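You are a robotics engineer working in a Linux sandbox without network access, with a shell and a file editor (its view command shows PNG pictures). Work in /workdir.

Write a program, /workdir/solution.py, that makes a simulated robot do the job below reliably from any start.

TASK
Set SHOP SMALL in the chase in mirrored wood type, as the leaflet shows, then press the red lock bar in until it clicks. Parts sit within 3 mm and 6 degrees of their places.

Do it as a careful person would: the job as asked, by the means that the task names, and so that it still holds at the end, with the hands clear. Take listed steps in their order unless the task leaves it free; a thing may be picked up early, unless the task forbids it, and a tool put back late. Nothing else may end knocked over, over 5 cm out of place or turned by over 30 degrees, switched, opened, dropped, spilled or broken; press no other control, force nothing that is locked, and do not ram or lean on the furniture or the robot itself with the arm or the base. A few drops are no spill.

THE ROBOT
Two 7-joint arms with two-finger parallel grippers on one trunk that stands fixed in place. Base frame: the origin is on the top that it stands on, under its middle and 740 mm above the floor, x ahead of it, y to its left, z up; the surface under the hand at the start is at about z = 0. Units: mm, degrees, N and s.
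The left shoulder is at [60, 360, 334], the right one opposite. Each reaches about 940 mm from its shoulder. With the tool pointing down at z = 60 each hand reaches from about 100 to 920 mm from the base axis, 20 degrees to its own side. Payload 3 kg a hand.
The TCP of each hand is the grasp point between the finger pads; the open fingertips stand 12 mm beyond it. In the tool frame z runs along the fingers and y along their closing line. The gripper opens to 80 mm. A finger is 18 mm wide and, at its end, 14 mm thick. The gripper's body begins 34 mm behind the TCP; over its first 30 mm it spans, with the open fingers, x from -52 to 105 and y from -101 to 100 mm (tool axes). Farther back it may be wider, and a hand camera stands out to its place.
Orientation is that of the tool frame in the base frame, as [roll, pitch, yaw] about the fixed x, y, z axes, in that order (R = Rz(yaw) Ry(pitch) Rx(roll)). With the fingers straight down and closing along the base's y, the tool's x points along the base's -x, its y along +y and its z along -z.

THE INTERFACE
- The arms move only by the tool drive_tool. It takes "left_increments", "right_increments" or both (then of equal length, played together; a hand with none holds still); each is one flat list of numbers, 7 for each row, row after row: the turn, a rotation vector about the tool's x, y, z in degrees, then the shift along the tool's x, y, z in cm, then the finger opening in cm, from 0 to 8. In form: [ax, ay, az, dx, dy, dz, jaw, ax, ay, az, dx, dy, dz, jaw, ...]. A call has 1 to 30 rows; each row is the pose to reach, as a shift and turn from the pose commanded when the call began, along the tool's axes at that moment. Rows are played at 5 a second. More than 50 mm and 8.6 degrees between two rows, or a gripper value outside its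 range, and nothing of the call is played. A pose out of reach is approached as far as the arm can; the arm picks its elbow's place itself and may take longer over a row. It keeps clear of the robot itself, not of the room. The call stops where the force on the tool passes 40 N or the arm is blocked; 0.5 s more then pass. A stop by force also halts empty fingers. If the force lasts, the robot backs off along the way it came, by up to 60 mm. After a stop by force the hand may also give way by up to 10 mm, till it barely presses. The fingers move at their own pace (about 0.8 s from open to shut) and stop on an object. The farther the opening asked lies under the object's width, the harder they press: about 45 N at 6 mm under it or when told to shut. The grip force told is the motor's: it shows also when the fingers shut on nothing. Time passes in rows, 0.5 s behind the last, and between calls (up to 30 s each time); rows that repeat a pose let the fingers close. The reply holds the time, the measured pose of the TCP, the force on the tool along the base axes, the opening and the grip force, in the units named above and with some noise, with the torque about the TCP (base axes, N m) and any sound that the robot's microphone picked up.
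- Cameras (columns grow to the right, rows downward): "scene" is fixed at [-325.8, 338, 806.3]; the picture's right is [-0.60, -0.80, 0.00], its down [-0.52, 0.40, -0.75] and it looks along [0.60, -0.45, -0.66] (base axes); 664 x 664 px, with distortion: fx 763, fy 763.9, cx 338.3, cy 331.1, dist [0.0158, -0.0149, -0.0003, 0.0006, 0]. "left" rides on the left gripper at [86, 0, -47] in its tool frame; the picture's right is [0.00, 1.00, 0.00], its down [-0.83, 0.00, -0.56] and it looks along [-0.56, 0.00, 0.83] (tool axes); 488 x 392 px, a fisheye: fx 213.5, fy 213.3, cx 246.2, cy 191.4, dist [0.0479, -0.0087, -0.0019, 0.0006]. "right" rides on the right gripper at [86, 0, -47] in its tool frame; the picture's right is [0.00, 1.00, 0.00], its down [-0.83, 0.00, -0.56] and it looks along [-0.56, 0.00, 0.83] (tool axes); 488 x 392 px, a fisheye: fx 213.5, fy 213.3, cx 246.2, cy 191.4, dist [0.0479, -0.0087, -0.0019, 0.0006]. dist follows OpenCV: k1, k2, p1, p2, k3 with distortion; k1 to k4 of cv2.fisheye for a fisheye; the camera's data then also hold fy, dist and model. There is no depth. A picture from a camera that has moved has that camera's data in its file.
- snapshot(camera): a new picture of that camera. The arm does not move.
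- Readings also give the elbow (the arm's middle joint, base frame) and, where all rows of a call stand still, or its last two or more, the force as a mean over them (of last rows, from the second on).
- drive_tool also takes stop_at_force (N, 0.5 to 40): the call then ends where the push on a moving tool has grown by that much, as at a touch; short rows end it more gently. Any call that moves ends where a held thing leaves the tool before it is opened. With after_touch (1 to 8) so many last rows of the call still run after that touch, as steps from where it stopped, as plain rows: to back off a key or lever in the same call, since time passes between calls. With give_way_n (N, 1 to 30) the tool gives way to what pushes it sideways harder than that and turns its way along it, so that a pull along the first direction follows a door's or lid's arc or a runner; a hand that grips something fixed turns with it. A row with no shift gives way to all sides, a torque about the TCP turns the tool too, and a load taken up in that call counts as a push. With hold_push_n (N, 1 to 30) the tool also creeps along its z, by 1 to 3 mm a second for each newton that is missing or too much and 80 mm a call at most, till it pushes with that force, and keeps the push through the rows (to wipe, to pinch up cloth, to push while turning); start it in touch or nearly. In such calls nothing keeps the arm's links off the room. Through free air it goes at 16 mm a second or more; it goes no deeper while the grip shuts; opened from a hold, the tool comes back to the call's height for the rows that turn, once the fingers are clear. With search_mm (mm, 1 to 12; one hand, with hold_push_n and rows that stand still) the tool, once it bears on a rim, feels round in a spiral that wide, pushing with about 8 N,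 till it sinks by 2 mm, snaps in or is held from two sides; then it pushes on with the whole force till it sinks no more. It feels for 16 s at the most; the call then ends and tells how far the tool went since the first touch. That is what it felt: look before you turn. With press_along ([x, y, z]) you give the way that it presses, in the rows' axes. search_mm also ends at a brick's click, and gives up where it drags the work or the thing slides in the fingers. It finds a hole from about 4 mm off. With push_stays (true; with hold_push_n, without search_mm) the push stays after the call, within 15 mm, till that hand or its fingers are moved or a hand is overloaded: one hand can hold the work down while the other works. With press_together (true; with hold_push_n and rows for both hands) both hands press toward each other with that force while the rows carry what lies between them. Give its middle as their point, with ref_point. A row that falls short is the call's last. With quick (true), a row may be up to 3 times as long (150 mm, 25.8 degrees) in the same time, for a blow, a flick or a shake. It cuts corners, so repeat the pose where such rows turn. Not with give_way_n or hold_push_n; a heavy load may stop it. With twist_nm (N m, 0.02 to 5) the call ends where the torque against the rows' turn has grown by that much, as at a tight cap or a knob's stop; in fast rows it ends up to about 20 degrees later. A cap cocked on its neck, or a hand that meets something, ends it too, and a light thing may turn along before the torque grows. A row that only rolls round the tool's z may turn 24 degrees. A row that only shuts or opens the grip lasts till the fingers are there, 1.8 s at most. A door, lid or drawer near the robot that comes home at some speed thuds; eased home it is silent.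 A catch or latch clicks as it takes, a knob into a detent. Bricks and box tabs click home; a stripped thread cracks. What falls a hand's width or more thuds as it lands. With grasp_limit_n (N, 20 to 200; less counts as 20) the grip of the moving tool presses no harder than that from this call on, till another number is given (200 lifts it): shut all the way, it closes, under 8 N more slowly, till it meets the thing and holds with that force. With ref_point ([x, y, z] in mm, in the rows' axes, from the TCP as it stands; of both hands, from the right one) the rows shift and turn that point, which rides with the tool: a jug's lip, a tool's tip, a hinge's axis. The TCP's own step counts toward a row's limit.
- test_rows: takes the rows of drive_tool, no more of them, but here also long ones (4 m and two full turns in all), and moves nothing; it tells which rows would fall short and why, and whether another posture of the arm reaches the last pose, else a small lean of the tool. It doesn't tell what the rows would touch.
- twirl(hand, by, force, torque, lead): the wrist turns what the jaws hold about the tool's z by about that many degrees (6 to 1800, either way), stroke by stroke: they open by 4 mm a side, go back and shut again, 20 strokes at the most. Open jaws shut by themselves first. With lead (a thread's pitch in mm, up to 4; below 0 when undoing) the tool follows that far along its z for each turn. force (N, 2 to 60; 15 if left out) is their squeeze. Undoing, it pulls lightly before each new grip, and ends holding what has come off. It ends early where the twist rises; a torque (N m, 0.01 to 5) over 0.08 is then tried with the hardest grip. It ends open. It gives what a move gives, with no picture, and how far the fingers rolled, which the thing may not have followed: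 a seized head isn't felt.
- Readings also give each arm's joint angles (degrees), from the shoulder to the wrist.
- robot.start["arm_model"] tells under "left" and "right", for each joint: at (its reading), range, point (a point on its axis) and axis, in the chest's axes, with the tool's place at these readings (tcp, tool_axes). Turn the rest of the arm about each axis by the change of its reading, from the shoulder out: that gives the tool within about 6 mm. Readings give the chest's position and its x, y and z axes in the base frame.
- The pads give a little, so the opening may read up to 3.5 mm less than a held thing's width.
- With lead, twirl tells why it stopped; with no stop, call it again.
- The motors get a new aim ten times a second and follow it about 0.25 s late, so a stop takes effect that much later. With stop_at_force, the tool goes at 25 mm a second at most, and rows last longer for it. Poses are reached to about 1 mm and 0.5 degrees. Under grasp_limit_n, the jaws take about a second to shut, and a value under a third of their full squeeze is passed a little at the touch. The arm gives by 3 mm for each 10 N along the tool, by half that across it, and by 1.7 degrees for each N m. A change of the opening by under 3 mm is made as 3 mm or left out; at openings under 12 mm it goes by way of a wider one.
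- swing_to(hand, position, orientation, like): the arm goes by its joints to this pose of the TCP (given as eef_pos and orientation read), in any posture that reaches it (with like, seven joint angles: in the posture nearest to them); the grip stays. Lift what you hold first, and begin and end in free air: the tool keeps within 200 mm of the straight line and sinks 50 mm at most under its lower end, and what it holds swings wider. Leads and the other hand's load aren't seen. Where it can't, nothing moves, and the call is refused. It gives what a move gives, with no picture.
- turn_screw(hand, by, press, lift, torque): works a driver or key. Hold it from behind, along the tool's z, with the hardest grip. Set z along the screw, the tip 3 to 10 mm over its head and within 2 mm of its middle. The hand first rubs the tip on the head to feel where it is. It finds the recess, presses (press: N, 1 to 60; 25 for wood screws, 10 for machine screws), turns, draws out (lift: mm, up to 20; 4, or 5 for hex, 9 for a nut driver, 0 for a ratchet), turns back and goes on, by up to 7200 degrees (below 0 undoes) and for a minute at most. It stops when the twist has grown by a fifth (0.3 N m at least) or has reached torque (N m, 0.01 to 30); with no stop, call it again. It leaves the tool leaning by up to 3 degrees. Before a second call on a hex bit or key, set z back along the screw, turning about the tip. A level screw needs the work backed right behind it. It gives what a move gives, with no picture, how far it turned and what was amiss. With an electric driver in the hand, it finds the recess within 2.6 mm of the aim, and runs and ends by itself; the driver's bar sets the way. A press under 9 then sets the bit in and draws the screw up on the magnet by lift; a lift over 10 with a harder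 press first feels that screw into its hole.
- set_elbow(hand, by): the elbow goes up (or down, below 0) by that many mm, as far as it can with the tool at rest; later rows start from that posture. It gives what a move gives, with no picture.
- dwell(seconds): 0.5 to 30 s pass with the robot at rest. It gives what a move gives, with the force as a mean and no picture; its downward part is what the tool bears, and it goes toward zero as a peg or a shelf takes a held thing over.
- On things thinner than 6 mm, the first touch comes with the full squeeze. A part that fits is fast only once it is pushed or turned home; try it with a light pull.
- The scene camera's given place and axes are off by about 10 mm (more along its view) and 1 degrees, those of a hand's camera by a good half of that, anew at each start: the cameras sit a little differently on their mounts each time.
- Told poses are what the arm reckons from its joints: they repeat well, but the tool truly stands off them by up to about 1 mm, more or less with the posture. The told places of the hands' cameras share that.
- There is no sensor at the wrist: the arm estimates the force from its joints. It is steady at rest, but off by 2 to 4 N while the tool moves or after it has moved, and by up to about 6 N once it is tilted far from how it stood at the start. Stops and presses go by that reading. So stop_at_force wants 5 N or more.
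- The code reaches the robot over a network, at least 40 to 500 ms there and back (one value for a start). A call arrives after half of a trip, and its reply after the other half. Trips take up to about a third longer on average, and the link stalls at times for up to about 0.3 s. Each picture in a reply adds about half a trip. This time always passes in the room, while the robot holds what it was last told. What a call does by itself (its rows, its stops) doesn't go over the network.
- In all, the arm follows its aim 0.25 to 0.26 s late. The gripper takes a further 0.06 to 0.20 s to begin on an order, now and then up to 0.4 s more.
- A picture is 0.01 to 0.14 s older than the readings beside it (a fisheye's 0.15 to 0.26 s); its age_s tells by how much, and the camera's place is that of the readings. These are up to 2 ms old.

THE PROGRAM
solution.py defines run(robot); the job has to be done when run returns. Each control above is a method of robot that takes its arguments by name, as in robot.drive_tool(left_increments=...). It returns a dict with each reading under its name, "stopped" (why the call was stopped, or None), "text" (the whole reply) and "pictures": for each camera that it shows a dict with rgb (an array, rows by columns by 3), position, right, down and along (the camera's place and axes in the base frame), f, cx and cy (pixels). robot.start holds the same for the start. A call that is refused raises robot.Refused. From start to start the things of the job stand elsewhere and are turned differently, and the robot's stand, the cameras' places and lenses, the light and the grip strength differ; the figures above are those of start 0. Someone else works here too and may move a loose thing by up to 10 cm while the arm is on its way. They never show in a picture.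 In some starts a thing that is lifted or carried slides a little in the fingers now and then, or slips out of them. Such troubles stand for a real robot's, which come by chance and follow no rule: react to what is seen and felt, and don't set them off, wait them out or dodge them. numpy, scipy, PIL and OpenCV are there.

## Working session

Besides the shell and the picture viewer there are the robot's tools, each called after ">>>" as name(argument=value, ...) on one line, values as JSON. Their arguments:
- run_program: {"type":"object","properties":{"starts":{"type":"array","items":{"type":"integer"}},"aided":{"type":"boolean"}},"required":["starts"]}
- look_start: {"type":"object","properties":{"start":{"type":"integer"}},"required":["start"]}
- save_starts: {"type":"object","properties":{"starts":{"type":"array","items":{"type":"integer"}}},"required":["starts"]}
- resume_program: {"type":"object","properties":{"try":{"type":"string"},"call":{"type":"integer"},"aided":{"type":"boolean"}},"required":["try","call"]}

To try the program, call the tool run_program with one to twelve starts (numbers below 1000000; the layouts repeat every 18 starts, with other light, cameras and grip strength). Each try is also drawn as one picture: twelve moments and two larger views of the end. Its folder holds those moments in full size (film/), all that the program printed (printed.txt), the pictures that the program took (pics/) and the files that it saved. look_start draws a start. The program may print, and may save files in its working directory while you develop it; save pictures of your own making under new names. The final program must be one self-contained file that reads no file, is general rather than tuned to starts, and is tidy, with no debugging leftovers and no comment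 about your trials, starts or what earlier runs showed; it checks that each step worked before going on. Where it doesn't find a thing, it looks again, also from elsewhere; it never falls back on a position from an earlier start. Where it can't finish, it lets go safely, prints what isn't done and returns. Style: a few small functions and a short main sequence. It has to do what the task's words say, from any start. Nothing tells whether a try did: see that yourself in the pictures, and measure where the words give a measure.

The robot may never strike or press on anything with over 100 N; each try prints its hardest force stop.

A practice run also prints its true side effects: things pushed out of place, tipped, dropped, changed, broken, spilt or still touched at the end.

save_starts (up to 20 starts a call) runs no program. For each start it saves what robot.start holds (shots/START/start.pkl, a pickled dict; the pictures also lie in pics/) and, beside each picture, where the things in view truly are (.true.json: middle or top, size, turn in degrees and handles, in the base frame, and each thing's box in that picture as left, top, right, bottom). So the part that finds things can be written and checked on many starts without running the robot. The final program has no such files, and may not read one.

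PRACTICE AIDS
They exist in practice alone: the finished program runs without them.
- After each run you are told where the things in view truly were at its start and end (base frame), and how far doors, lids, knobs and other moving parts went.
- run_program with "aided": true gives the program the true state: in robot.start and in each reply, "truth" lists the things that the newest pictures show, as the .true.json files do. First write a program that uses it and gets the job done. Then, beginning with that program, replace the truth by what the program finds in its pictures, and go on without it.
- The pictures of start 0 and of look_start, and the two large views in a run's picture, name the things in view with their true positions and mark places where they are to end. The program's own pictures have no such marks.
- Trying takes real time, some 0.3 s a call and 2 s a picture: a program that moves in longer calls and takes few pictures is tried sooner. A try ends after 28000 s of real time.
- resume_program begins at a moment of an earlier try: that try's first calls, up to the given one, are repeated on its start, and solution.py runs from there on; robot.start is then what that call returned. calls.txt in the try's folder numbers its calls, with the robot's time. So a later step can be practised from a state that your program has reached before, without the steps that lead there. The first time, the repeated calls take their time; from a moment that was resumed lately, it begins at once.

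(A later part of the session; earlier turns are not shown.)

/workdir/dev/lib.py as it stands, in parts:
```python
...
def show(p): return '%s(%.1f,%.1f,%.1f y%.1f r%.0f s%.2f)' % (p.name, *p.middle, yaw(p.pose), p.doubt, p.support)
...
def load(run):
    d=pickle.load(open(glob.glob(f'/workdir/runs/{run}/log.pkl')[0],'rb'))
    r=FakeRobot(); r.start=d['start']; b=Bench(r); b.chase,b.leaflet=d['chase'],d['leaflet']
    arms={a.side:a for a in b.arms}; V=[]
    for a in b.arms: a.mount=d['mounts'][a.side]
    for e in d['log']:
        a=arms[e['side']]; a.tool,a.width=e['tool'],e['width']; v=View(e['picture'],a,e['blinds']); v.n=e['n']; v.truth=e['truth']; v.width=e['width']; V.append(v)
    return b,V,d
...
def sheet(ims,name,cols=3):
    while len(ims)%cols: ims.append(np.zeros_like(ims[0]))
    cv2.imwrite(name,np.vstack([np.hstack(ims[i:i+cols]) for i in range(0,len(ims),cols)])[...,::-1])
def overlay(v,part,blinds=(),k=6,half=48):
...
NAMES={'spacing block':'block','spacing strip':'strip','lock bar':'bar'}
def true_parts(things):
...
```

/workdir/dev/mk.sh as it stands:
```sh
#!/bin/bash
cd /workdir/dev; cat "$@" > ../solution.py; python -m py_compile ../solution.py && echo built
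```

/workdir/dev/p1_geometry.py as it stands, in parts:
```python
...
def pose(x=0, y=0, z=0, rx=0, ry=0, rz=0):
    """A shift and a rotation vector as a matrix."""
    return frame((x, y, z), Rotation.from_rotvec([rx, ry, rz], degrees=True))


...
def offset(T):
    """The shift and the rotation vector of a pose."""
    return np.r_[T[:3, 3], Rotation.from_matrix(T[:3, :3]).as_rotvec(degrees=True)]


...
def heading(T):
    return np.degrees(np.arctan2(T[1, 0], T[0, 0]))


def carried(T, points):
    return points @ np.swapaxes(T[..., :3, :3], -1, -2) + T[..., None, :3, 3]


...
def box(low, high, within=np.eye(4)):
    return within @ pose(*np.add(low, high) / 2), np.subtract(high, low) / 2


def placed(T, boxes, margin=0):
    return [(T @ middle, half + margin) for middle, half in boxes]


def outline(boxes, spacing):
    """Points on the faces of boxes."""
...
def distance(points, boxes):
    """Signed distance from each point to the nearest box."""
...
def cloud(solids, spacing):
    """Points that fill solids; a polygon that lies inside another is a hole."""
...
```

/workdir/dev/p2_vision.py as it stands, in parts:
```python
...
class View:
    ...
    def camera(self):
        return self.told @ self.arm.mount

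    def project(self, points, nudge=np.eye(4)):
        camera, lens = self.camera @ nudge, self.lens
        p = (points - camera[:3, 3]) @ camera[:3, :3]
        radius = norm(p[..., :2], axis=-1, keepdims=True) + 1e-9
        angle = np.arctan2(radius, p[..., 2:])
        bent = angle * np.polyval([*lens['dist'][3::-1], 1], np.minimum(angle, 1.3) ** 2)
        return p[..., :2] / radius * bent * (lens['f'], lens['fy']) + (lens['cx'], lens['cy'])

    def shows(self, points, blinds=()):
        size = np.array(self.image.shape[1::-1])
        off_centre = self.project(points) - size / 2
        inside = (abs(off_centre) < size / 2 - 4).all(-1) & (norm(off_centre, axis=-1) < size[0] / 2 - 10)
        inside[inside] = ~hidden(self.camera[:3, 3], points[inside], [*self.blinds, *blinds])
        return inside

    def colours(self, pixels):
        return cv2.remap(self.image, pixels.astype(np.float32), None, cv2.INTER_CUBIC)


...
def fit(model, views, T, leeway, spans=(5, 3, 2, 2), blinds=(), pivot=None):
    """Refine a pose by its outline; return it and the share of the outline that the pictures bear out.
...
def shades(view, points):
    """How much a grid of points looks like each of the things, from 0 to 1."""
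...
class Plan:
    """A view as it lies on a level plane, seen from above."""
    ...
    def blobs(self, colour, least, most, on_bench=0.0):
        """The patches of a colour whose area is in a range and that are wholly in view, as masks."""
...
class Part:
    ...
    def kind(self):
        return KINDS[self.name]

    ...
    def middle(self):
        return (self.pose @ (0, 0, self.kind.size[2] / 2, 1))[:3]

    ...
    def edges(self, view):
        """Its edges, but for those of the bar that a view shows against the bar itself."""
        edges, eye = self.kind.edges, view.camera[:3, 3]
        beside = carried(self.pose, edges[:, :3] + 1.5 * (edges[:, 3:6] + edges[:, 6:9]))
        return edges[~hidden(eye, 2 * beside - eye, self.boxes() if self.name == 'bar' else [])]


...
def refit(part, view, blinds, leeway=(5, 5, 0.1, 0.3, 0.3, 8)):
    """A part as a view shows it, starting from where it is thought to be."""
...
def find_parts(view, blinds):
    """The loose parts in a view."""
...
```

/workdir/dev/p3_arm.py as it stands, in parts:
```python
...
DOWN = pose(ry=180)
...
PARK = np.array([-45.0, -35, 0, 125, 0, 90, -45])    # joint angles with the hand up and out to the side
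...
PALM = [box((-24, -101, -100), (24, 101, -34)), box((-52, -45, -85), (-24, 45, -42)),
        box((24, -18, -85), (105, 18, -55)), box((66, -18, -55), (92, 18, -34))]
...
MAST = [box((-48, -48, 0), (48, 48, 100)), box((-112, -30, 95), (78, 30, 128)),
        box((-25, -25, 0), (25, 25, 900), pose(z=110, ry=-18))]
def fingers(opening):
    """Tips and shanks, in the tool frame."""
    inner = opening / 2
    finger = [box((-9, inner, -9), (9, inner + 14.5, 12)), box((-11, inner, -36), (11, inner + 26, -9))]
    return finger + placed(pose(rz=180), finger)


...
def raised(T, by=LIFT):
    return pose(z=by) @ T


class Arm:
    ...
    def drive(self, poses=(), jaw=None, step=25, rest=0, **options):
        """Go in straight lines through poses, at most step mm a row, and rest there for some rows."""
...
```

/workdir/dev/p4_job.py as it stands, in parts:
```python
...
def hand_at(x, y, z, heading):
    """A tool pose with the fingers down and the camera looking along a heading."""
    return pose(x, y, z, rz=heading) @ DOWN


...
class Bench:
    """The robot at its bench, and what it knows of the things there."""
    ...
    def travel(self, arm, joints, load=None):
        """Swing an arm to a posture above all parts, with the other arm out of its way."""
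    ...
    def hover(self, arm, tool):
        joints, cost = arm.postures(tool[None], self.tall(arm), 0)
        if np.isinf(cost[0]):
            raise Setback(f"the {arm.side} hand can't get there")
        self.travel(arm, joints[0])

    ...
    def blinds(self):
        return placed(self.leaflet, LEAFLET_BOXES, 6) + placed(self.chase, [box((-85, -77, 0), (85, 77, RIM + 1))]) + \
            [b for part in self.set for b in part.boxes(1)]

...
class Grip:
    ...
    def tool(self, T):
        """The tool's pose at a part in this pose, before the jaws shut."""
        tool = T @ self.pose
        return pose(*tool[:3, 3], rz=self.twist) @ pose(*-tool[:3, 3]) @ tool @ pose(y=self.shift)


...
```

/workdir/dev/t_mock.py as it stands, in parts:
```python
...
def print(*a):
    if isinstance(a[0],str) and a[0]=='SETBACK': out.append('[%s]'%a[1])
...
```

```bash
cd /workdir/dev; cat > t_d.py <<'E'
import pickle,sys,glob
for run,ns in (('024_start2',(190,191,192)),('024_start6',(293,295,296)),('024_start10',(257,258,259,260,262,264,265,266)),('024_start12',(142,143,144))):
    d=pickle.load(open(f'/workdir/runs/{run}/log.pkl','rb'))
    for n,k,kw,r in d['calls']:
        if n in ns: print(run,n,k,r['right_joint angles'],r['right_elbow'],r['left_joint angles'],[round(x) for x in kw.get('like',[])])
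E
python t_d.py; grep -n "^#19[0-2]\|^ *19[0-2]" -A0 ../runs/024_start2/calls.txt | cut -c1-600 | head; tail -5 ../runs/024_start2/calls.txt | cut -c1-400
```

```text
024_start2 190 swing_to [35.2, 11.6, -8.5, 156.4, -75.2, 5.7, -37.7] [184.1, -287.0, 626.9] [-45.8, -35.1, 0.6, 125.1, 0.5, 90.1, -45.1] [36, 12, -9, 156, -75, 6, -38]
024_start2 191 swing_to [30.8, 8.6, -11.6, 163.0, -116.7, 0.3, -29.2] [178.0, -308.9, 634.0] [-45.8, -35.1, 0.6, 125.1, 0.5, 90.1, -45.1] [34, 9, -14, 163, -118, 0, -28]
024_start2 192 drive_tool [35.8, 4.8, -30.0, 171.4, -141.9, -4.1, -40.7] [163.0, -335.9, 643.1] [-45.8, -35.1, 0.6, 125.1, 0.5, 90.1, -45.1] []
024_start6 293 drive_tool [45.3, 63.3, 36.0, 79.7, 18.5, 45.9, 74.1] [245.0, -104.0, 417.0] [-45.8, -35.0, 0.7, 124.9, 0.3, 90.0, -45.2] []
024_start6 295 drive_tool [45.6, 64.5, 35.7, 78.8, 18.2, 46.1, 73.4] [245.0, -101.9, 409.0] [-45.8, -35.0, 0.7, 124.9, 0.3, 90.0, -45.2] []
024_start6 296 drive_tool [45.6, 64.5, 35.7, 78.8, 18.2, 46.1, 73.4] [245.0, -101.9, 409.0] [-45.8, -35.0, 0.7, 124.9, 0.3, 90.0, -45.2] []
024_start10 257 swing_to [-11.9, -1.6, 19.6, 114.7, -9.4, 71.1, -47.3] [132.9, -347.1, 652.2] [-45.6, -35.0, 0.4, 125.0, 0.3, 89.9, -45.4] [-11, -2, 19, 115, -9, 71, -48]
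024_start10 258 swing_to [24.0, 31.5, 35.9, 104.3, -18.1, 52.0, -49.7] [243.0, -225.0, 568.0] [-45.6, -35.0, 0.4, 125.0, 0.3, 90.0, -45.4] [24, 32, 36, 105, -18, 52, -50]
024_start10 259 drive_tool [35.4, 54.4, 44.1, 102.7, -23.4, 32.2, -65.6] [264.0, -144.2, 470.0] [-45.6, -35.0, 0.4, 125.0, 0.3, 90.0, -45.4] []
024_start10 260 drive_tool [35.4, 54.4, 44.1, 102.8, -23.3, 32.2, -65.6] [264.0, -144.2, 470.0] [-45.6, -35.0, 0.4, 125.0, 0.3, 90.0, -45.4] []
024_start10 262 drive_tool [35.6, 54.5, 44.0, 102.7, -23.4, 32.1, -65.5] [264.0, -144.0, 468.9] [-45.6, -35.0, 0.4, 125.0, 0.3, 90.0, -45.4] []
024_start10 264 drive_tool [28.2, 60.0, 52.8, 102.1, -37.3, 36.8, -57.1] [292.0, -161.1, 448.9] [-45.6, -35.0, 0.4, 125.0, 0.3, 90.0, -45.4] []
024_start10 266 drive_tool [28.2, 60.0, 52.8, 102.1, -37.3, 36.8, -57.1] [292.0, -161.1, 448.9] [-45.6, -35.0, 0.4, 125.0, 0.3, 90.0, -45.4] []
024_start12 142 swing_to [-27.5, -13.6, 10.2, 144.6, 80.0, 39.9, -53.1] [71.0, -349.0, 660.0] [-46.0, -34.9, 0.7, 124.8, 0.4, 90.2, -45.6] [-30, -13, 12, 144, 80, 40, -53]
024_start12 143 swing_to [-20.7, -3.0, 16.9, 154.5, 119.7, 16.0, -56.8] [127.1, -359.9, 653.9] [-45.9, -34.9, 0.7, 124.8, 0.4, 90.2, -45.6] [-21, -3, 18, 154, 120, 16, -57]
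024_start12 144 drive_tool [-16.1, 6.3, 26.8, 163.8, 152.1, -6.8, -54.6] [173.9, -354.1, 639.8] [-45.9, -34.9, 0.7, 124.8, 0.4, 90.2, -45.6] []
190:190 321.5 s swing_to
191:191 323.2 s swing_to
192:192 325.4 s drive_tool
189 319.7 s swing_to
190 321.5 s swing_to
191 323.2 s swing_to
192 325.4 s drive_tool
193 326.7 s drive_tool
```

```bash
cd /workdir/dev; cat > x_probe.py <<'E'
def run(robot):
    np.set_printoptions(suppress=True, precision=1, linewidth=170)
    arm=Arm(robot,'right')
    print(robot.start['text'][:900])
    print(arm.joints,arm.tool[:3,3])
    def test(T):
        o=offset(inv(arm.tool)@T)
        r=robot.test_rows(right_increments=[*map(float,o[3:]),*map(float,o[:3]/10),8.0])
        print((T-arm.tool)[:3,3],r['text'][:400], [k for k in r if k not in ('text','pictures')][:6])
    for d in [(0,0,-30),(0,0,30),(30,0,0),(-30,0,0),(0,30,0),(0,-30,0),(0,0,200)]:
        test(pose(*d)@arm.tool)
E
./mk.sh p1_geometry.py p2_vision.py p3_arm.py x_probe.py
```

```text
built
```

>>> resume_program(try="024_start10", call=262, aided=true)

```text
start 10: the program ran to its end; ended at 445 s after 7 calls; force stops 0; side effects: none; picture: runs/025_start10/film.png
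truly, at the start (base frame, mm): type letter s middle [350.0, 199.0, 12.0], turned -142.0 degrees; type letter h middle [458.0, 127.0, 12.0], turned 35.0 degrees; type letter o middle [226.0, 234.0, 12.0], turned 71.0 degrees; type letter p middle [507.0, -114.0, 12.0], turned -172.0 degrees; type letter s middle [250.0, -78.0, 12.0], turned 66.0 degrees; type letter m middle [461.0, 380.0, 12.0], turned 101.0 degrees; type letter a middle [185.0, -41.0, 12.0], turned 155.0 degrees; spacing block middle [408.0, -164.0, 9.0], turned 94.0 degrees; spacing strip middle [390.0, -275.0, 9.0], turned 138.0 degrees; lock bar middle [278.0, 24.0, 11.0], turned 90.0 degrees; type setting leaflet middle [645.0, -1.0, 133.0], turned -90.0 degrees
truly, at the end (base frame, mm): type letter s middle [347.0, -54.0, 18.0], turned -90.0 degrees; type letter h middle [416.0, -28.0, 18.0], turned 90.0 degrees; type letter o middle [416.0, -1.0, 18.0], turned 90.0 degrees; type letter p middle [417.0, 24.0, 18.0], turned -90.0 degrees; type letter s middle [417.0, -54.0, 18.0], turned 90.0 degrees; type letter m middle [346.0, -24.0, 18.0], turned -90.0 degrees; type letter a middle [346.0, 9.0, 18.0], turned -90.0 degrees; type letter l middle [172.0, 399.0, 12.0], turned 158.0 degrees; type letter l middle [176.0, 301.0, 12.0], turned 60.0 degrees; spacing block middle [416.0, 50.0, 15.0], turned 90.0 degrees; spacing strip middle [390.0, 0.0, 15.0], turned 90.0 degrees; lock bar middle [278.0, 24.0, 11.0], turned 90.0 degrees
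t: 444.7
left_eef_pos: [313.4, 613.5, 515.6]
left_orientation: [180.0, 0.0, 179.9]
left_contact_force: [2.3, 0.2, -0.3]
left_ft_torque: [0.07, 0.13, -0.06]
left_grip_width: 80.0
left_grip_force: 0.1
left_joint angles: [-45.6, -35.0, 0.4, 125.0, 0.3, 90.0, -45.4]
left_elbow: [-19.2, 279.0, 640.0]
right_eef_pos: [180.3, 297.9, 59.1]
right_orientation: [-179.9, 22.5, -30.3]
right_contact_force: [0.7, 1.6, 1.3]
right_ft_torque: [-0.33, 0.15, 0.06]
right_grip_width: 32.4
right_grip_force: 0.0
right_joint angles: [35.4, 54.6, 44.1, 102.7, -23.4, 32.1, -65.7]
right_elbow: [265.1, -144.0, 469.1]
right hand out of reach, approached as far as the arm can: row 1 (row 1: the arm would meet the robot's body; short by 9.0 mm and 0.0 degrees)
right joints allow a turn about the tool's z of: [0.0, 0.0]
chest position: [0.1, 0.2, 334.0]
chest axes: [[1.0, 0.0, 0.0], [0.0, 1.0, 0.0], [0.0, 0.0, 1.0]]
[ 35.4  54.6  44.1 102.7 -23.4  32.1 -65.7] [180.3 297.9  59.1]
[  0.   0. -30.] every row is in reach ['stopped', 'every row is in reach', 'truth']
[ 0.  0. 30.] every row is in reach ['stopped', 'every row is in reach', 'truth']
[30.  0.  0.] every row is in reach ['stopped', 'every row is in reach', 'truth']
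[-30.   0.   0.] right hand would fall short: row 1 (row 1: the arm would meet the robot's body; short by 30.0 mm and 0.0 degrees; no clear posture reaches the last pose from here) ['stopped', 'right hand would fall short', 'truth']
[ 0. 30.  0.] right hand would fall short: row 1 (row 1: the arm would meet the robot's body; short by 30.0 mm and 0.0 degrees; no clear posture reaches the last pose from here; it does with the tool turned by [-3.0, 14.0, 4.0] degrees about the base axes) ['stopped', 'right hand would fall short', 'truth']
[  0. -30.   0.] every row is in reach ['stopped', 'every row is in reach', 'truth']
[  0.   0. 200.] right hand would fall short: row 1 (row 1: the arm would meet the other arm; short by 61.0 mm and 0.0 degrees; no clear posture reaches the last pose from here) ['stopped', 'right hand would fall short', 'truth']
```

```bash
cd /workdir/dev; cat > x_probe.py <<'E'
def run(robot):
    import re,pickle
    np.set_printoptions(suppress=True, precision=1, linewidth=170)
    b=Bench(robot); b.chase=np.eye(4); L,R=b.arms
    for a in b.arms: a.drive([raised(a.tool, max(0, 320 - a.tool[2, 3]))], 80)
    b.travel(L,PARK); b.hover(R,hand_at(380,150,320,90))
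    res=[]
    def test(arm,Ts,jaw):
        rows=[]
        for T in Ts:
            o=offset(inv(arm.tool)@T); rows+=[*map(float,o[3:]),*map(float,o[:3]/10),jaw]
        try: return robot.test_rows(right_increments=rows)['text']
        except robot.Refused as e: return 'REF '+str(e)
    for name,centre,azs in (('lbase',(60,360),(0,-45,-90)),('mast',(0,0),(0,-45,-90))):
      for az in azs:
        for z in (15,60,150):
          for yaw in (0,90,180):
            for lean in (0,30,55):
              if z>15 and lean==30: continue
              for jaw in ((3.,8.) if z==15 and yaw!=180 else (3.,)):
                def P(r,z): return pose(*centre,rz=az)@pose(r,0,z,ry=lean)@pose(rz=yaw)@DOWN
                first=P(260,200); 
                mid=R.tool@pose(*offset(inv(R.tool)@first)/2)
                t=test(R,[mid,first,P(260,z),P(40,z)],jaw)
                m=re.search(r'\(row (\d): ([^;]*); short by ([\d.]+) mm and ([\d.]+)',t)
                res.append((name,az,z,yaw,lean,jaw,t,P(40+float(m[3]),z) if m and m[1]=='4' else None))
    pickle.dump(res,open('probe.pkl','wb'))
E
./mk.sh p1_geometry.py p2_vision.py p3_arm.py p4_job.py x_probe.py
```

```text
built
```

>>> run_program(starts=[0], aided=true)

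```text
start 0: the program ran to its end; ended at 32 s after 168 calls; force stops 0; side effects: none; picture: runs/026_start0/film.png
truly, at the start (base frame, mm): type letter s middle [154.0, 72.0, 12.0], turned -139.0 degrees; type letter h middle [566.0, 221.0, 12.0], turned -111.0 degrees; type letter o middle [283.0, 16.0, 12.0], turned -52.0 degrees; type letter p middle [397.0, 154.0, 12.0], turned -87.0 degrees; type letter s middle [404.0, 13.0, 12.0], turned 56.0 degrees; type letter m middle [562.0, 155.0, 12.0], turned 139.0 degrees; type letter a middle [236.0, -219.0, 12.0], turned -84.0 degrees; type letter l middle [136.0, 157.0, 12.0], turned 152.0 degrees; type letter l middle [320.0, 227.0, 12.0], turned -82.0 degrees; spacing block middle [300.0, -401.0, 9.0], turned -155.0 degrees; spacing strip middle [256.0, -299.0, 9.0], turned -171.0 degrees; lock bar middle [577.0, -453.0, 10.0], turned 119.0 degrees; type setting leaflet middle [605.0, -124.0, 133.0], turned -81.0 degrees
truly, at the end (base frame, mm): type letter s middle [154.0, 72.0, 12.0], turned -139.0 degrees; type letter h middle [566.0, 221.0, 12.0], turned -111.0 degrees; type letter o middle [283.0, 16.0, 12.0], turned -52.0 degrees; type letter p middle [397.0, 154.0, 12.0], turned -87.0 degrees; type letter s middle [404.0, 13.0, 12.0], turned 56.0 degrees; type letter m middle [562.0, 155.0, 12.0], turned 139.0 degrees; type letter a middle [236.0, -219.0, 12.0], turned -84.0 degrees; type letter l middle [136.0, 157.0, 12.0], turned 152.0 degrees; type letter l middle [320.0, 227.0, 12.0], turned -82.0 degrees; spacing block middle [300.0, -401.0, 9.0], turned -155.0 degrees; spacing strip middle [256.0, -299.0, 9.0], turned -171.0 degrees; lock bar middle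 [577.0, -453.0, 10.0], turned 119.0 degrees; type setting leaflet middle [605.0, -124.0, 133.0], turned -81.0 degrees
```

```bash
cd /workdir/dev; cat > t_e.py <<'E'
exec(open('lib.py').read())
import re
res=pickle.load(open('../runs/026_start0/probe.pkl','rb'))
for name,az,z,yaw,lean,jaw,t,T in res:
    m=re.search(r'\(row (\d): ([^;]*); short by ([\d.]+) mm and ([\d.]+)',t)
    if T is None: print(name,az,z,yaw,lean,jaw,'--',m and m.groups(),end=' | ') if 0 else None; continue
    base=placed(pose(60,360),[box((-155, -95, 0), (72, 95, 20)), box((-135, -70, 0), (62, 70, 140)), box((-58, -58, 0), (58, 58, 390))]) if name=='lbase' else MAST
    print(name,az,z,yaw,lean,jaw,m[2][-12:],'r=%.0f'%(40+float(m[3])),m[4],'palm %.0f fing %.0f'%(distance(carried(T,outline(PALM,10)),base).min(),distance(carried(T,outline(fingers(jaw*10),10)),base).min()))
from collections import Counter
print(Counter(re.search(r'\(row (\d): ([^;]*);',t).groups() if '(row' in t else t[:60] for *_,t,T in res))
E
python t_e.py
```

```text
lbase 0 15 0 0 3.0 robot's body r=212 0.0 palm 45 fing 129
lbase 0 15 0 0 8.0 robot's body r=212 0.0 palm 45 fing 129
lbase 0 15 90 0 3.0 robot's body r=208 0.0 palm 45 fing 95
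lbase 0 15 90 0 8.0 robot's body r=208 0.0 palm 45 fing 70
lbase 0 15 180 0 3.0 robot's body r=156 0.0 palm 42 fing 73
lbase 0 60 0 0 3.0 he other arm r=216 0.0 palm 49 fing 138
lbase 0 60 90 0 3.0 robot's body r=216 0.0 palm 53 fing 113
lbase 0 60 180 0 3.0 he other arm r=205 0.0 palm 91 fing 127
lbase 0 150 0 0 3.0 he other arm r=249 0.0 palm 86 fing 177
lbase 0 150 90 0 3.0 he other arm r=249 0.0 palm 90 fing 147
lbase 0 150 180 0 3.0 he other arm r=249 0.0 palm 139 fing 177
lbase -45 15 0 0 3.0 robot's body r=215 0.0 palm 17 fing 86
lbase -45 15 0 0 8.0 robot's body r=215 0.0 palm 17 fing 89
lbase -45 15 0 30 3.0 robot's body r=165 0.0 palm 9 fing 33
lbase -45 15 0 30 8.0 robot's body r=165 0.0 palm 9 fing 41
lbase -45 15 0 55 3.0 robot's body r=120 0.0 palm 4 fing -5
lbase -45 15 0 55 8.0 robot's body r=120 0.0 palm 4 fing 8
lbase -45 15 90 0 3.0 robot's body r=209 0.0 palm 15 fing 50
lbase -45 15 90 0 8.0 robot's body r=209 0.0 palm 15 fing 26
lbase -45 15 90 30 3.0 robot's body r=171 0.0 palm 7 fing 23
lbase -45 15 90 30 8.0 robot's body r=171 0.0 palm 7 fing 12
lbase -45 15 90 55 3.0 robot's body r=146 0.0 palm 23 fing 11
lbase -45 15 90 55 8.0 robot's body r=146 0.0 palm 23 fing 12
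lbase -45 15 180 0 3.0 he other arm r=157 0.0 palm 12 fing 28
lbase -45 15 180 30 3.0 robot's body r=128 0.0 palm 11 fing -2
lbase -45 15 180 55 3.0 robot's body r=98 0.0 palm 9 fing -9
lbase -45 60 0 0 3.0 robot's body r=215 0.0 palm 17 fing 92
lbase -45 60 0 55 3.0 robot's body r=111 0.0 palm 4 fing 8
lbase -45 60 90 0 3.0 robot's body r=209 0.0 palm 15 fing 68
lbase -45 60 90 55 3.0 robot's body r=146 0.0 palm 32 fing 26
lbase -45 60 180 0 3.0 he other arm r=188 0.0 palm 43 fing 67
lbase -45 60 180 55 3.0 robot's body r=111 0.0 palm 22 fing 8
lbase -45 150 0 0 3.0 he other arm r=198 0.0 palm 11 fing 96
lbase -45 150 0 55 3.0 he other arm r=113 0.0 palm 6 fing 14
lbase -45 150 90 0 3.0 he other arm r=198 0.0 palm 16 fing 66
lbase -45 150 90 55 3.0 he other arm r=110 0.0 palm 2 fing 1
lbase -45 150 180 0 3.0 he other arm r=198 0.0 palm 64 fing 96
lbase -45 150 180 55 3.0 he other arm r=113 0.0 palm 36 fing 14
lbase -90 15 180 0 3.0 robot's body r=154 0.0 palm 32 fing 48
lbase -90 60 180 0 3.0 he other arm r=160 0.0 palm 38 fing 63
lbase -90 150 90 0 3.0 he other arm r=171 0.0 palm 12 fing 63
lbase -90 150 180 0 3.0 he other arm r=169 0.0 palm 59 fing 90
mast 0 15 0 0 3.0 robot's body r=143 0.0 palm -10 fing 70
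mast 0 15 0 0 8.0 robot's body r=143 0.0 palm -10 fing 70
mast 0 15 0 30 3.0 robot's body r=77 0.0 palm -18 fing 15
mast 0 15 0 30 8.0 robot's body r=77 0.0 palm -18 fing 15
mast 0 15 90 0 3.0 robot's body r=143 0.0 palm -13 fing 50
mast 0 15 90 0 8.0 robot's body r=143 0.0 palm -13 fing 29
mast 0 15 90 30 3.0 robot's body r=107 0.0 palm -16 fing 27
mast 0 15 90 30 8.0 robot's body r=107 0.0 palm -16 fing 6
mast 0 15 90 55 3.0 robot's body r=92 0.0 palm -11 fing 17
mast 0 15 90 55 8.0 robot's body r=92 0.0 palm -11 fing 3
mast 0 15 180 0 3.0 robot's body r=87 0.0 palm -13 fing 28
mast 0 15 180 30 3.0 robot's body r=57 0.0 palm -15 fing -5
mast 0 60 0 0 3.0 robot's body r=123 0.0 palm -13 fing 34
mast 0 60 0 55 3.0 robot's body r=46 0.0 palm -10 fing -17
mast 0 60 90 0 3.0 robot's body r=124 0.0 palm -15 fing 5
mast 0 60 90 55 3.0 robot's body r=70 0.0 palm -5 fing -9
mast 0 60 180 0 3.0 robot's body r=72 0.0 palm -16 fing -1
mast 0 60 180 55 3.0 robot's body r=46 0.0 palm -16 fing -17
mast 0 150 0 0 3.0 robot's body r=103 0.0 palm 2 fing 19
mast 0 150 90 0 3.0 robot's body r=99 0.0 palm -4 fing 10
mast 0 150 180 0 3.0 robot's body r=51 0.0 palm -1 fing 10
mast -45 150 0 55 3.0 he shoulder) r=246 0.0 palm 186 fing 156
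mast -45 150 90 55 3.0 he shoulder) r=246 0.0 palm 186 fing 150
mast -45 150 180 55 3.0 he shoulder) r=246 0.0 palm 194 fing 156
Counter({('4', "the arm would meet the robot's body"): 47, ('2', 'joint 2, 4 at its end (1 is at the shoulder)'): 25, ('2', 'the arm is stretched'): 16, ('4', 'the arm would meet the other arm'): 16, ('2', "the arm would meet the robot's body"): 16, ('2', 'joint 4 at its end (1 is at the shoulder)'): 15, ('3', "the arm would meet the robot's body"): 13, 'every row is in reach': 11, ('4', 'joint 4 at its end (1 is at the shoulder)'): 3})
```

```bash
cd /workdir/dev; cat > t_b.py <<'E'
exec(open('lib.py').read())
ims=[]
for run,name,k in (('024_start7','bar',8),('024_start8','block',12)):
    b,V,d=load(run)
    for v in V[-k:]:
        P=[p for p in find_parts(v,b.blinds()) if p.kind.colour!='black']
        print(v.n,v.arm.side,v.tool[:3,3],offset(v.tool@DOWN)[3:],[show(p) for p in P])
    ims.append(V[-1].lens['rgb'])
b,V,d=load('024_start11')
for v in V:
    print(v.n,v.arm.side,v.tool[:3,3],'%.0f'%heading(v.tool@DOWN),v.shows(np.array([[-79,-186,23.]])),v.project(np.array([[-79,-186,23.]])),[show(p) for p in find_parts(v,b.blinds()) if p.middle[0]<0])
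    if v.shows(np.array([[-79,-186,23.]]))[0] and len(ims)<4: ims.append(v.lens['rgb'])
sheet(ims,'/tmp/a.png',2)
E
python t_b.py
```

```text
350 left [224.1 -93.4  58.1] [-2.  43.3  4.5] ['bar(206.4,-93.8,10.1 y95.0 r135 s1.00)']
354 left [216.2 -93.1  56.8] [   0.4    0.5 -174.8] ['bar(206.5,-93.8,10.4 y94.8 r281 s0.78)']
358 left [223.  -92.   58.3] [-1.7 42.8  4.5] ['bar(206.4,-94.2,10.0 y95.0 r135 s1.00)']
362 left [216.4 -93.7  56.9] [  -0.5   -0.  -175. ] ['bar(206.7,-93.8,10.4 y95.2 r290 s0.75)']
366 left [223.2 -92.1  57.6] [-2.  43.2  4.9] ['bar(206.4,-93.9,10.0 y94.9 r134 s1.00)']
370 left [216.7 -93.3  56.7] [  -0.6   -0.  -175.1] ['bar(206.4,-94.0,10.3 y95.3 r311 s0.70)']
374 left [223.3 -92.7  57.9] [-2.  43.4  5.1] ['bar(206.5,-94.1,10.0 y95.0 r135 s1.00)']
378 left [215.9 -93.5  56.8] [  -0.5    0.1 -175.2] ['bar(206.2,-93.8,10.4 y94.8 r262 s0.82)']
194 left [419.4 250.7 310.2] [ 0.1 -0.   0. ] ['block(467.7,-226.4,9.0 y109.3 r1078 s0.95)']
200 right [ 466.5 -226.7   59.2] [ 1.4 -7.6 19.4] []
206 left [419.5 250.5 310.3] [ 0.1 -0.  -0. ] ['block(467.6,-225.8,9.0 y109.2 r1091 s0.92)']
212 right [ 466.3 -227.    59. ] [ 1.3 -7.3 19.3] []
218 left [420.1 250.2 310.1] [ 0.1 -0.   0. ] ['block(466.8,-226.3,9.0 y107.3 r1102 s0.89)']
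224 right [ 464.9 -226.8   58.6] [ 1.2 -7.3 17.1] []
230 left [420.  250.4 310.1] [ 0.1 -0.   0. ] ['block(467.4,-226.4,9.0 y109.1 r1073 s0.97)']
236 right [ 466.1 -227.    59. ] [ 1.3 -7.4 19. ] []
242 left [419.2 250.6 310. ] [ 0.1 -0.  -0. ] ['block(467.2,-225.5,9.0 y109.0 r1117 s0.85)']
248 right [ 465.8 -225.7   59.6] [ 1.4 -7.4 18.9] []
254 left [420.1 249.7 310. ] [ 0.1 -0.   0. ] ['block(467.4,-225.8,9.0 y108.8 r1102 s0.89)']
260 right [ 466.  -226.5   59.3] [ 1.2 -7.2 18.6] []
7 left [419.7 249.9 310.3] 0 [False] [[ 28.9 -70.9]] []
11 left [400.1 220.4 310. ] -180 [False] [[366.6 277.7]] []
17 right [ 419.8 -249.6  310.3] 0 [False] [[ 286.3 -137. ]] []
21 right [ 400.1 -220.   310.1] 180 [ True] [[236.1 284.2]] []
25 right [ 255.9 -147.1  120.2] -45 [False] [[-8.6 10.4]] []
32 right [ 255.5 -168.3  119.6] 45 [False] [[481.6 -35.9]] []
39 right [ 277.3 -168.   119.8] 135 [False] [[390.9 293.2]] []
46 left [ 257.8 -144.7  120.4] -44 [False] [[-19.    8.7]] []
49 left [ 258.4 -166.3  120.3] 45 [False] [[484.5 -39.6]] []
54 left [ 279.5 -166.   119.9] 136 [False] [[389.8 297.5]] []
58 left [225.1 -21.2  58. ] -60 [False] [[-41.8 205.2]] []
67 left [ 395.4 -241.9   58.7] -45 [False] [[-46.4 -90.2]] []
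73 left [ 395.3 -241.6   63.4] -135 [ True] [[ 59.6 322.7]] []
81 left [ 332.2 -169.    63.4] 135 [ True] [[406.1 327.8]] []
90 left [ 331.9 -167.4   67.8] 136 [False] [[404.5 328.4]] []
95 left [419.9 250.  309.7] -0 [False] [[ 28.6 -69.6]] []
99 left [400.3 220.2 309.5] 180 [False] [[367.7 277.5]] []
103 left [449.8 479.4 199.9] -0 [False] [[-53.5 -30.3]] []
107 left [379.7 479.7 199.9] 180 [False] [[439.6 287.6]] []
111 left [299.9  60.1 220.5] -180 [False] [[341.4 291.7]] []
115 left [639.7 330.1 319.9] -90 [ True] [[ 60.2 269.1]] []
119 left [639.9 330.1 320.2] 90 [False] [[515.7 -14.8]] []
125 right [ 419.8 -250.   309.4] -0 [False] [[ 286.2 -137.5]] []
129 right [ 400.  -219.8  310.1] 180 [ True] [[235.5 284.3]] []
133 right [ 450.1 -480.5  200.1] -0 [False] [[ 437.9 -129.8]] []
137 right [ 380.  -480.1  199.9] -180 [False] [[140.7 306.7]] []
141 right [330.1 -60.1 199.6] 0 [False] [[ 143.2 -138.1]] []
145 right [300.5 -59.9 220.1] -180 [ True] [[299.  293.3]] []
149 right [ 400.  -250.3  200.2] -90 [False] [[ -9.1 131.1]] []
153 right [ 400.2 -250.2  200.2] 90 [False] [[479.8 188.5]] []
156 right [ 639.8 -329.7  319.5] 90 [False] [[478.6 189. ]] []
160 right [ 639.9 -330.2  319.9] -90 [False] [[-17.4 101.2]] []
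```

View /tmp/a.png

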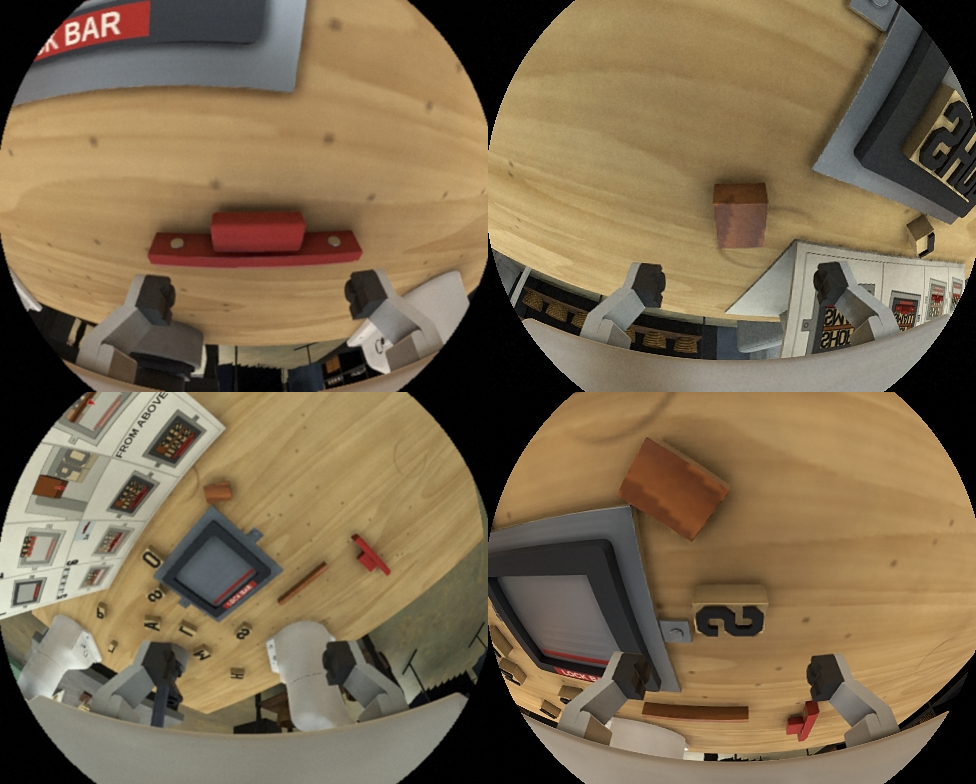

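```bash
cd /workdir/dev; cat > t_b.py <<'E'
exec(open('lib.py').read())
np.set_printoptions(precision=2)
b,V,d=load('024_start8')
v=V[-1]
p=refit(Part('block',pose(467,-225.5,rz=110)),v,[]); print(show(p))
print(fit(p.edges(v),[v],p.pose,(5,5,.1,.3,.3,8))[1])
points = carried(p.pose, p.kind.cloud[::7]); print(shades(v,points[None])['brown'].mean(), v.colours(v.project(points[None])).mean((0,1)))
print(v.lens['rgb'][50,250]/v.image[50,250])
plan = Plan(v, 20, 1.5, min(520, 1.7 * v.camera[2, 3]), b.blinds())
print([(m.sum()*2.25,plan.points[m].mean(0)) for m in plan.blobs('brown',100,7000,0)])
r,g,bl=np.moveaxis(v.image,-1,0); red=(r-g)/(r+g+.1)
c=v.project(p.middle[None])[0].astype(int)
print(red[c[1]-40:c[1]+45:5,c[0]-35:c[0]+40:5])
sheet([overlay(v,p,k=4,half=56)],'/tmp/a.png',1)
E
python t_b.py
```

```text
block(467.5,-225.0,9.0 y109.6 r427 s0.43)
0.6190476190476191
0.37051442 [0.7  0.59 0.66]
[157. 133.  87.]
[(np.float64(688.5), array([ 440.16, -235.64,   20.  ]))]
[[ 0.01  0.02  0.    0.01  0.03  0.04  0.03  0.03  0.02  0.03  0.04  0.03  0.02  0.03  0.01]
 [ 0.01  0.02  0.02  0.05  0.08  0.1   0.07  0.09  0.09  0.12  0.08  0.15  0.11  0.02  0.01]
 [ 0.01  0.02  0.09  0.14  0.14  0.14  0.15  0.12  0.12  0.13  0.16  0.13  0.14  0.02  0.01]
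 [-0.    0.    0.11  0.15  0.12  0.14  0.14  0.15  0.14  0.12  0.13  0.14  0.13  0.    0.01]
 [-0.01 -0.    0.14  0.13  0.14  0.17  0.16  0.14  0.12  0.14  0.13  0.14  0.16  0.02  0.  ]
 [-0.    0.01  0.12  0.12  0.11  0.13  0.15  0.14  0.12  0.14  0.11  0.1   0.1   0.02  0.01]
 [-0.01  0.01  0.11  0.08  0.06  0.08  0.09  0.08  0.08  0.08  0.09  0.07  0.07  0.03  0.01]
 [ 0.02  0.02  0.06  0.08  0.07  0.08  0.08  0.08  0.08  0.08  0.06  0.08  0.07  0.02  0.01]
 [ 0.    0.01  0.04  0.07  0.07  0.07  0.08  0.09  0.09  0.08  0.06  0.07  0.07  0.01 -0.  ]
 [ 0.    0.01  0.01  0.08  0.07  0.08  0.09  0.08  0.08  0.08  0.05  0.06  0.08  0.01 -0.  ]
 [ 0.01  0.01  0.02  0.08  0.08  0.07  0.08  0.08  0.06  0.07  0.06  0.07  0.06  0.02  0.01]
 [-0.01  0.    0.01  0.08  0.08  0.08  0.08  0.08  0.09  0.05  0.06  0.05  0.04  0.    0.01]
 [ 0.   -0.01  0.02  0.05  0.08  0.09  0.1   0.07  0.08  0.05  0.05  0.07  0.04  0.01  0.01]
 [ 0.   -0.   -0.    0.07  0.08  0.08  0.08  0.08  0.08  0.08  0.04  0.05  0.02  0.01  0.01]
 [-0.01 -0.01 -0.01  0.03  0.03  0.02  0.02  0.02  0.01  0.   -0.    0.01 -0.    0.    0.01]
 [-0.01 -0.01 -0.01  0.    0.01 -0.    0.   -0.   -0.   -0.01 -0.02 -0.02 -0.02 -0.02  0.01]
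 [-0.01 -0.01 -0.01 -0.01 -0.   -0.   -0.02 -0.01 -0.01 -0.01 -0.01  0.   -0.01 -0.   -0.  ]]
```

```bash
cd /workdir/dev; cat > t_a.py <<'E'
exec(open('lib.py').read())
ims=[]
for run,P,n0 in (('024_start14',(366,110,18),283),('024_start15',(365,-124,20),81),('024_start16',(525,238,13),102)):
    b,V,d=load(run); P=np.array([P],float)
    W=sorted([v for v in V if v.n>n0 and v.shows(P)[0]],key=lambda v:norm(v.camera[:3,3]-P))[:5]
    for v in W:
        c=v.project(P)[0].astype(int); h=int(np.clip(9000/norm(v.camera[:3,3]-P),25,80)); x0,y0=np.clip(c-h,0,(488-2*h,392-2*h))
        ims.append(cv2.resize(v.lens['rgb'][y0:y0+2*h,x0:x0+2*h],(220,220),interpolation=cv2.INTER_CUBIC))
    while len(ims)%5: ims.append(ims[0]*0)
sheet(ims,'/tmp/b.png',5)
E
python t_a.py
```

```text
(no output)
```

View /tmp/b.png

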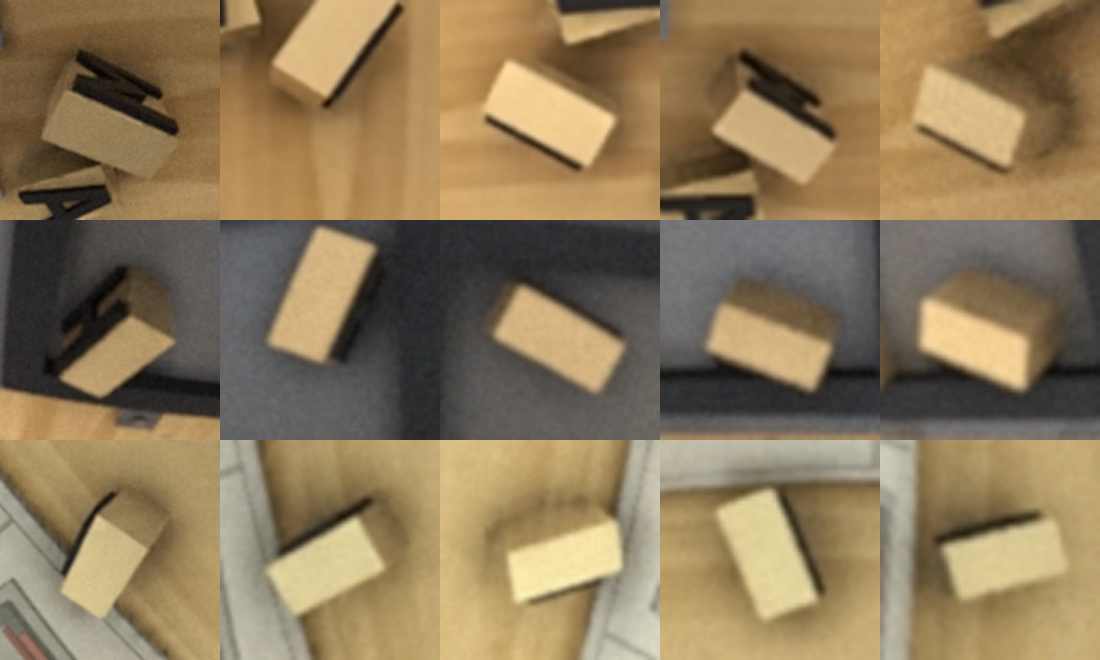

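```bash
cd /workdir/dev; cat > t_reg.py <<'E'
import os; os.environ['OMP_NUM_THREADS']=os.environ['OPENBLAS_NUM_THREADS']='1'
exec(open('/workdir/dev/lib.py').read())
cv2.setNumThreads(1)
from multiprocessing import Pool
def one(run):
    b,V,d=load(run); out=[]
    for v in V:
        if v.width<70 or not v.truth: continue
        odd=[t for t in v.truth if t['tilt']>5 and t['name'].startswith(('type letter','spacing'))]
        T=[p for p in true_parts([t for t in v.truth if t not in odd]) if p.pose[2,3]<3 or p.name=='bar' and p.middle[2]<19]
        b.set=[p for p in true_parts([t for t in v.truth if t not in odd]) if p.pose[2,3]>3 and abs((inv(b.chase)@p.pose)[:2,3]).max()<66]
        F=find_parts(v,b.blinds())
        for p in T:
            s=v.camera[:3,3]-p.middle; doubt=s@s/s[2]; shown=v.shows(carried(p.pose,p.kind.cloud[::7]),b.blinds()).mean()
            m=[f for f in F if norm(f.middle-p.middle)<12 and f.name==p.name]
            F=[f for f in F if f not in m]
            if shown>.98: out.append((run,v.n,p.name,doubt,m[0].support if m else 0,norm((m[0].middle-p.middle)[:2]) if m else 0,abs((heading(m[0].pose)-heading(p.pose)+90)%180-90) if m else 0))
        out+=[(run,v.n,'FP'+f.name,f.doubt,f.support,*f.middle[:2]) for f in F if min([norm(f.middle[:2]-t['centre'][:2]) for t in v.truth if t['name'][-1].upper()==f.name or NAMES.get(t['name'])==f.name]+[99])>12]
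    return out
if __name__=='__main__':
    runs=sorted(os.path.basename(os.path.dirname(f)) for pat in (sys.argv[1:] or ['02[14]*']) for f in glob.glob(f'/workdir/runs/{pat}/log.pkl'))
    R=sum(Pool(2).map(one,runs,1),[]); pickle.dump(R,open('/tmp/reg.pkl','wb'))
    for grp in ('SHOPMAL',('block',),('strip',),('bar',)):
        for lo,hi in ((0,200),(200,400),(400,600),(600,900)):
            r=np.array([x[4:] for x in R if x[2] in grp and lo<=x[3]<hi]).reshape(-1,3); ok=r[:,0]>0
            if ok.any(): print(grp,lo,'n',len(r),'recall %.3f'%ok.mean(),'support %.2f p5 %.2f'%(r[ok,0].mean(),np.percentile(r[ok,0],5)),'err p95 %.1f %.1f'%tuple(np.percentile(r[ok,1:],95,axis=0)))
    print('missed near',[x[:3]+(round(x[3]),) for x in R if x[2][:2]!='FP' and x[3]<250 and x[4]==0])
    FP=[x for x in R if x[2][:2]=='FP']; print(len(FP),'FP',[(x[0][4:],x[1],x[2][2:],round(x[3]),round(x[4],2)) for x in FP if x[4]>.55 or x[3]<500])
E
time python t_reg.py
```

```text
SHOPMAL 0 n 186 recall 0.866 support 0.90 p5 0.74 err p95 1.3 0.9
SHOPMAL 200 n 278 recall 0.831 support 0.93 p5 0.76 err p95 1.5 1.1
SHOPMAL 400 n 397 recall 0.826 support 0.92 p5 0.70 err p95 2.0 1.6
SHOPMAL 600 n 322 recall 0.621 support 0.90 p5 0.70 err p95 2.5 2.2
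('block',) 0 n 19 recall 0.368 support 0.71 p5 0.65 err p95 1.5 0.6
('block',) 200 n 42 recall 0.738 support 0.77 p5 0.52 err p95 2.2 2.4
('block',) 400 n 33 recall 0.758 support 0.75 p5 0.60 err p95 2.5 5.2
('block',) 600 n 28 recall 0.821 support 0.82 p5 0.57 err p95 3.4 8.6
('strip',) 0 n 20 recall 0.550 support 0.73 p5 0.51 err p95 7.5 0.5
('strip',) 200 n 23 recall 0.870 support 0.85 p5 0.62 err p95 5.6 0.5
('strip',) 400 n 24 recall 0.917 support 0.86 p5 0.73 err p95 2.6 0.5
('strip',) 600 n 34 recall 0.824 support 0.91 p5 0.72 err p95 8.1 0.7
('bar',) 0 n 18 recall 0.944 support 0.87 p5 0.65 err p95 0.9 0.4
('bar',) 200 n 25 recall 0.920 support 0.92 p5 0.83 err p95 1.3 0.6
('bar',) 400 n 34 recall 0.824 support 0.85 p5 0.67 err p95 2.9 0.7
('bar',) 600 n 36 recall 0.861 support 0.88 p5 0.69 err p95 3.2 0.9
missed near [('021_start1', 29, 'S', 222), ('021_start2', 72, 'L', 112), ('021_start2', 88, 'L', 112), ('021_start2', 104, 'L', 111), ('021_start2', 120, 'L', 110), ('021_start2', 136, 'L', 111), ('021_start2', 152, 'L', 111), ('021_start2', 168, 'L', 112), ('021_start2', 184, 'L', 111), ('021_start4', 24, 'H', 184), ('021_start4', 41, 'O', 154), ('021_start4', 41, 'M', 226), ('021_start4', 53, 'S', 223), ('021_start4', 61, 'S', 205), ('021_start4', 195, 'strip', 165), ('021_start4', 234, 'S', 220), ('021_start5', 196, 'L', 129), ('024_start10', 69, 'H', 164), ('024_start10', 133, 'block', 167), ('024_start10', 162, 'strip', 163), ('024_start10', 179, 'bar', 209), ('024_start10', 235, 'bar', 162), ('024_start10', 261, 'L', 223), ('024_start10', 265, 'L', 210), ('024_start11', 58, 'S', 172), ('024_start11', 73, 'block', 110), ('024_start11', 90, 'block', 148), ('024_start12', 29, 'L', 165), ('024_start12', 49, 'S', 182), ('024_start13', 62, 'O', 158), ('024_start13',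 92, 'O', 204), ('024_start13', 156, 'block', 178), ('024_start13', 159, 'block', 185), ('024_start13', 180, 'strip', 185), ('024_start14', 45, 'H', 168), ('024_start14', 257, 'M', 157), ('024_start14', 257, 'L', 210), ('024_start16', 32, 'M', 215), ('024_start16', 41, 'L', 175), ('024_start2', 72, 'L', 111), ('024_start2', 147, 'L', 171), ('024_start6', 53, 'S', 247), ('024_start6', 197, 'S', 232), ('024_start7', 98, 'S', 208), ('024_start7', 158, 'block', 187), ('024_start7', 178, 'strip', 186), ('024_start8', 46, 'S', 178), ('024_start8', 89, 'block', 197), ('024_start8', 134, 'P', 193), ('024_start8', 169, 'L', 186), ('024_start8', 176, 'block', 202), ('024_start8', 188, 'block', 201), ('024_start8', 200, 'block', 199), ('024_start8', 212, 'block', 199), ('024_start8', 224, 'block', 202), ('024_start8', 236, 'block', 200), ('024_start8', 248, 'block', 199), ('024_start8', 260, 'block', 199), ('024_start9', 46, 'strip', 226), ('024_start9', 108, 'S', 102), ('024_start9', 190, 'strip', 118), ('024_start9', 198, 'strip', 119), ('024_start9', 206, 'strip', 118), ('024_start9', 214, 'strip', 119), ('024_start9', 222, 'strip', 118), ('024_start9', 294, 'M', 234)]
29 FP [('start1', 29, 'L', 1039, np.float64(0.6)), ('start1', 45, 'L', 530, np.float64(0.77)), ('start1', 136, 'L', 567, np.float64(0.67)), ('start4', 20, 'L', 787, np.float64(0.56)), ('start4', 248, 'P', 570, np.float64(0.63)), ('start5', 21, 'L', 671, np.float64(0.9)), ('start5', 25, 'L', 424, np.float64(0.46)), ('start5', 248, 'L', 362, np.float64(0.48)), ('start10', 17, 'strip', 457, np.float64(0.74)), ('start10', 21, 'P', 1297, np.float64(0.58)), ('start11', 7, 'L', 1171, np.float64(0.79)), ('start11', 95, 'L', 1181, np.float64(0.75)), ('start11', 119, 'L', 1140, np.float64(0.57)), ('start11', 153, 'L', 738,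 np.float64(0.6)), ('start15', 84, 'L', 724, np.float64(0.62)), ('start15', 99, 'L', 391, np.float64(0.65)), ('start15', 164, 'L', 1333, np.float64(0.6)), ('start16', 89, 'L', 596, np.float64(0.65)), ('start6', 24, 'bar', 1134, np.float64(0.65)), ('start8', 24, 'P', 488, np.float64(0.5)), ('start8', 42, 'P', 608, np.float64(0.58))]
real	1m20.828s
user	2m26.843s
sys	0m4.860s
```

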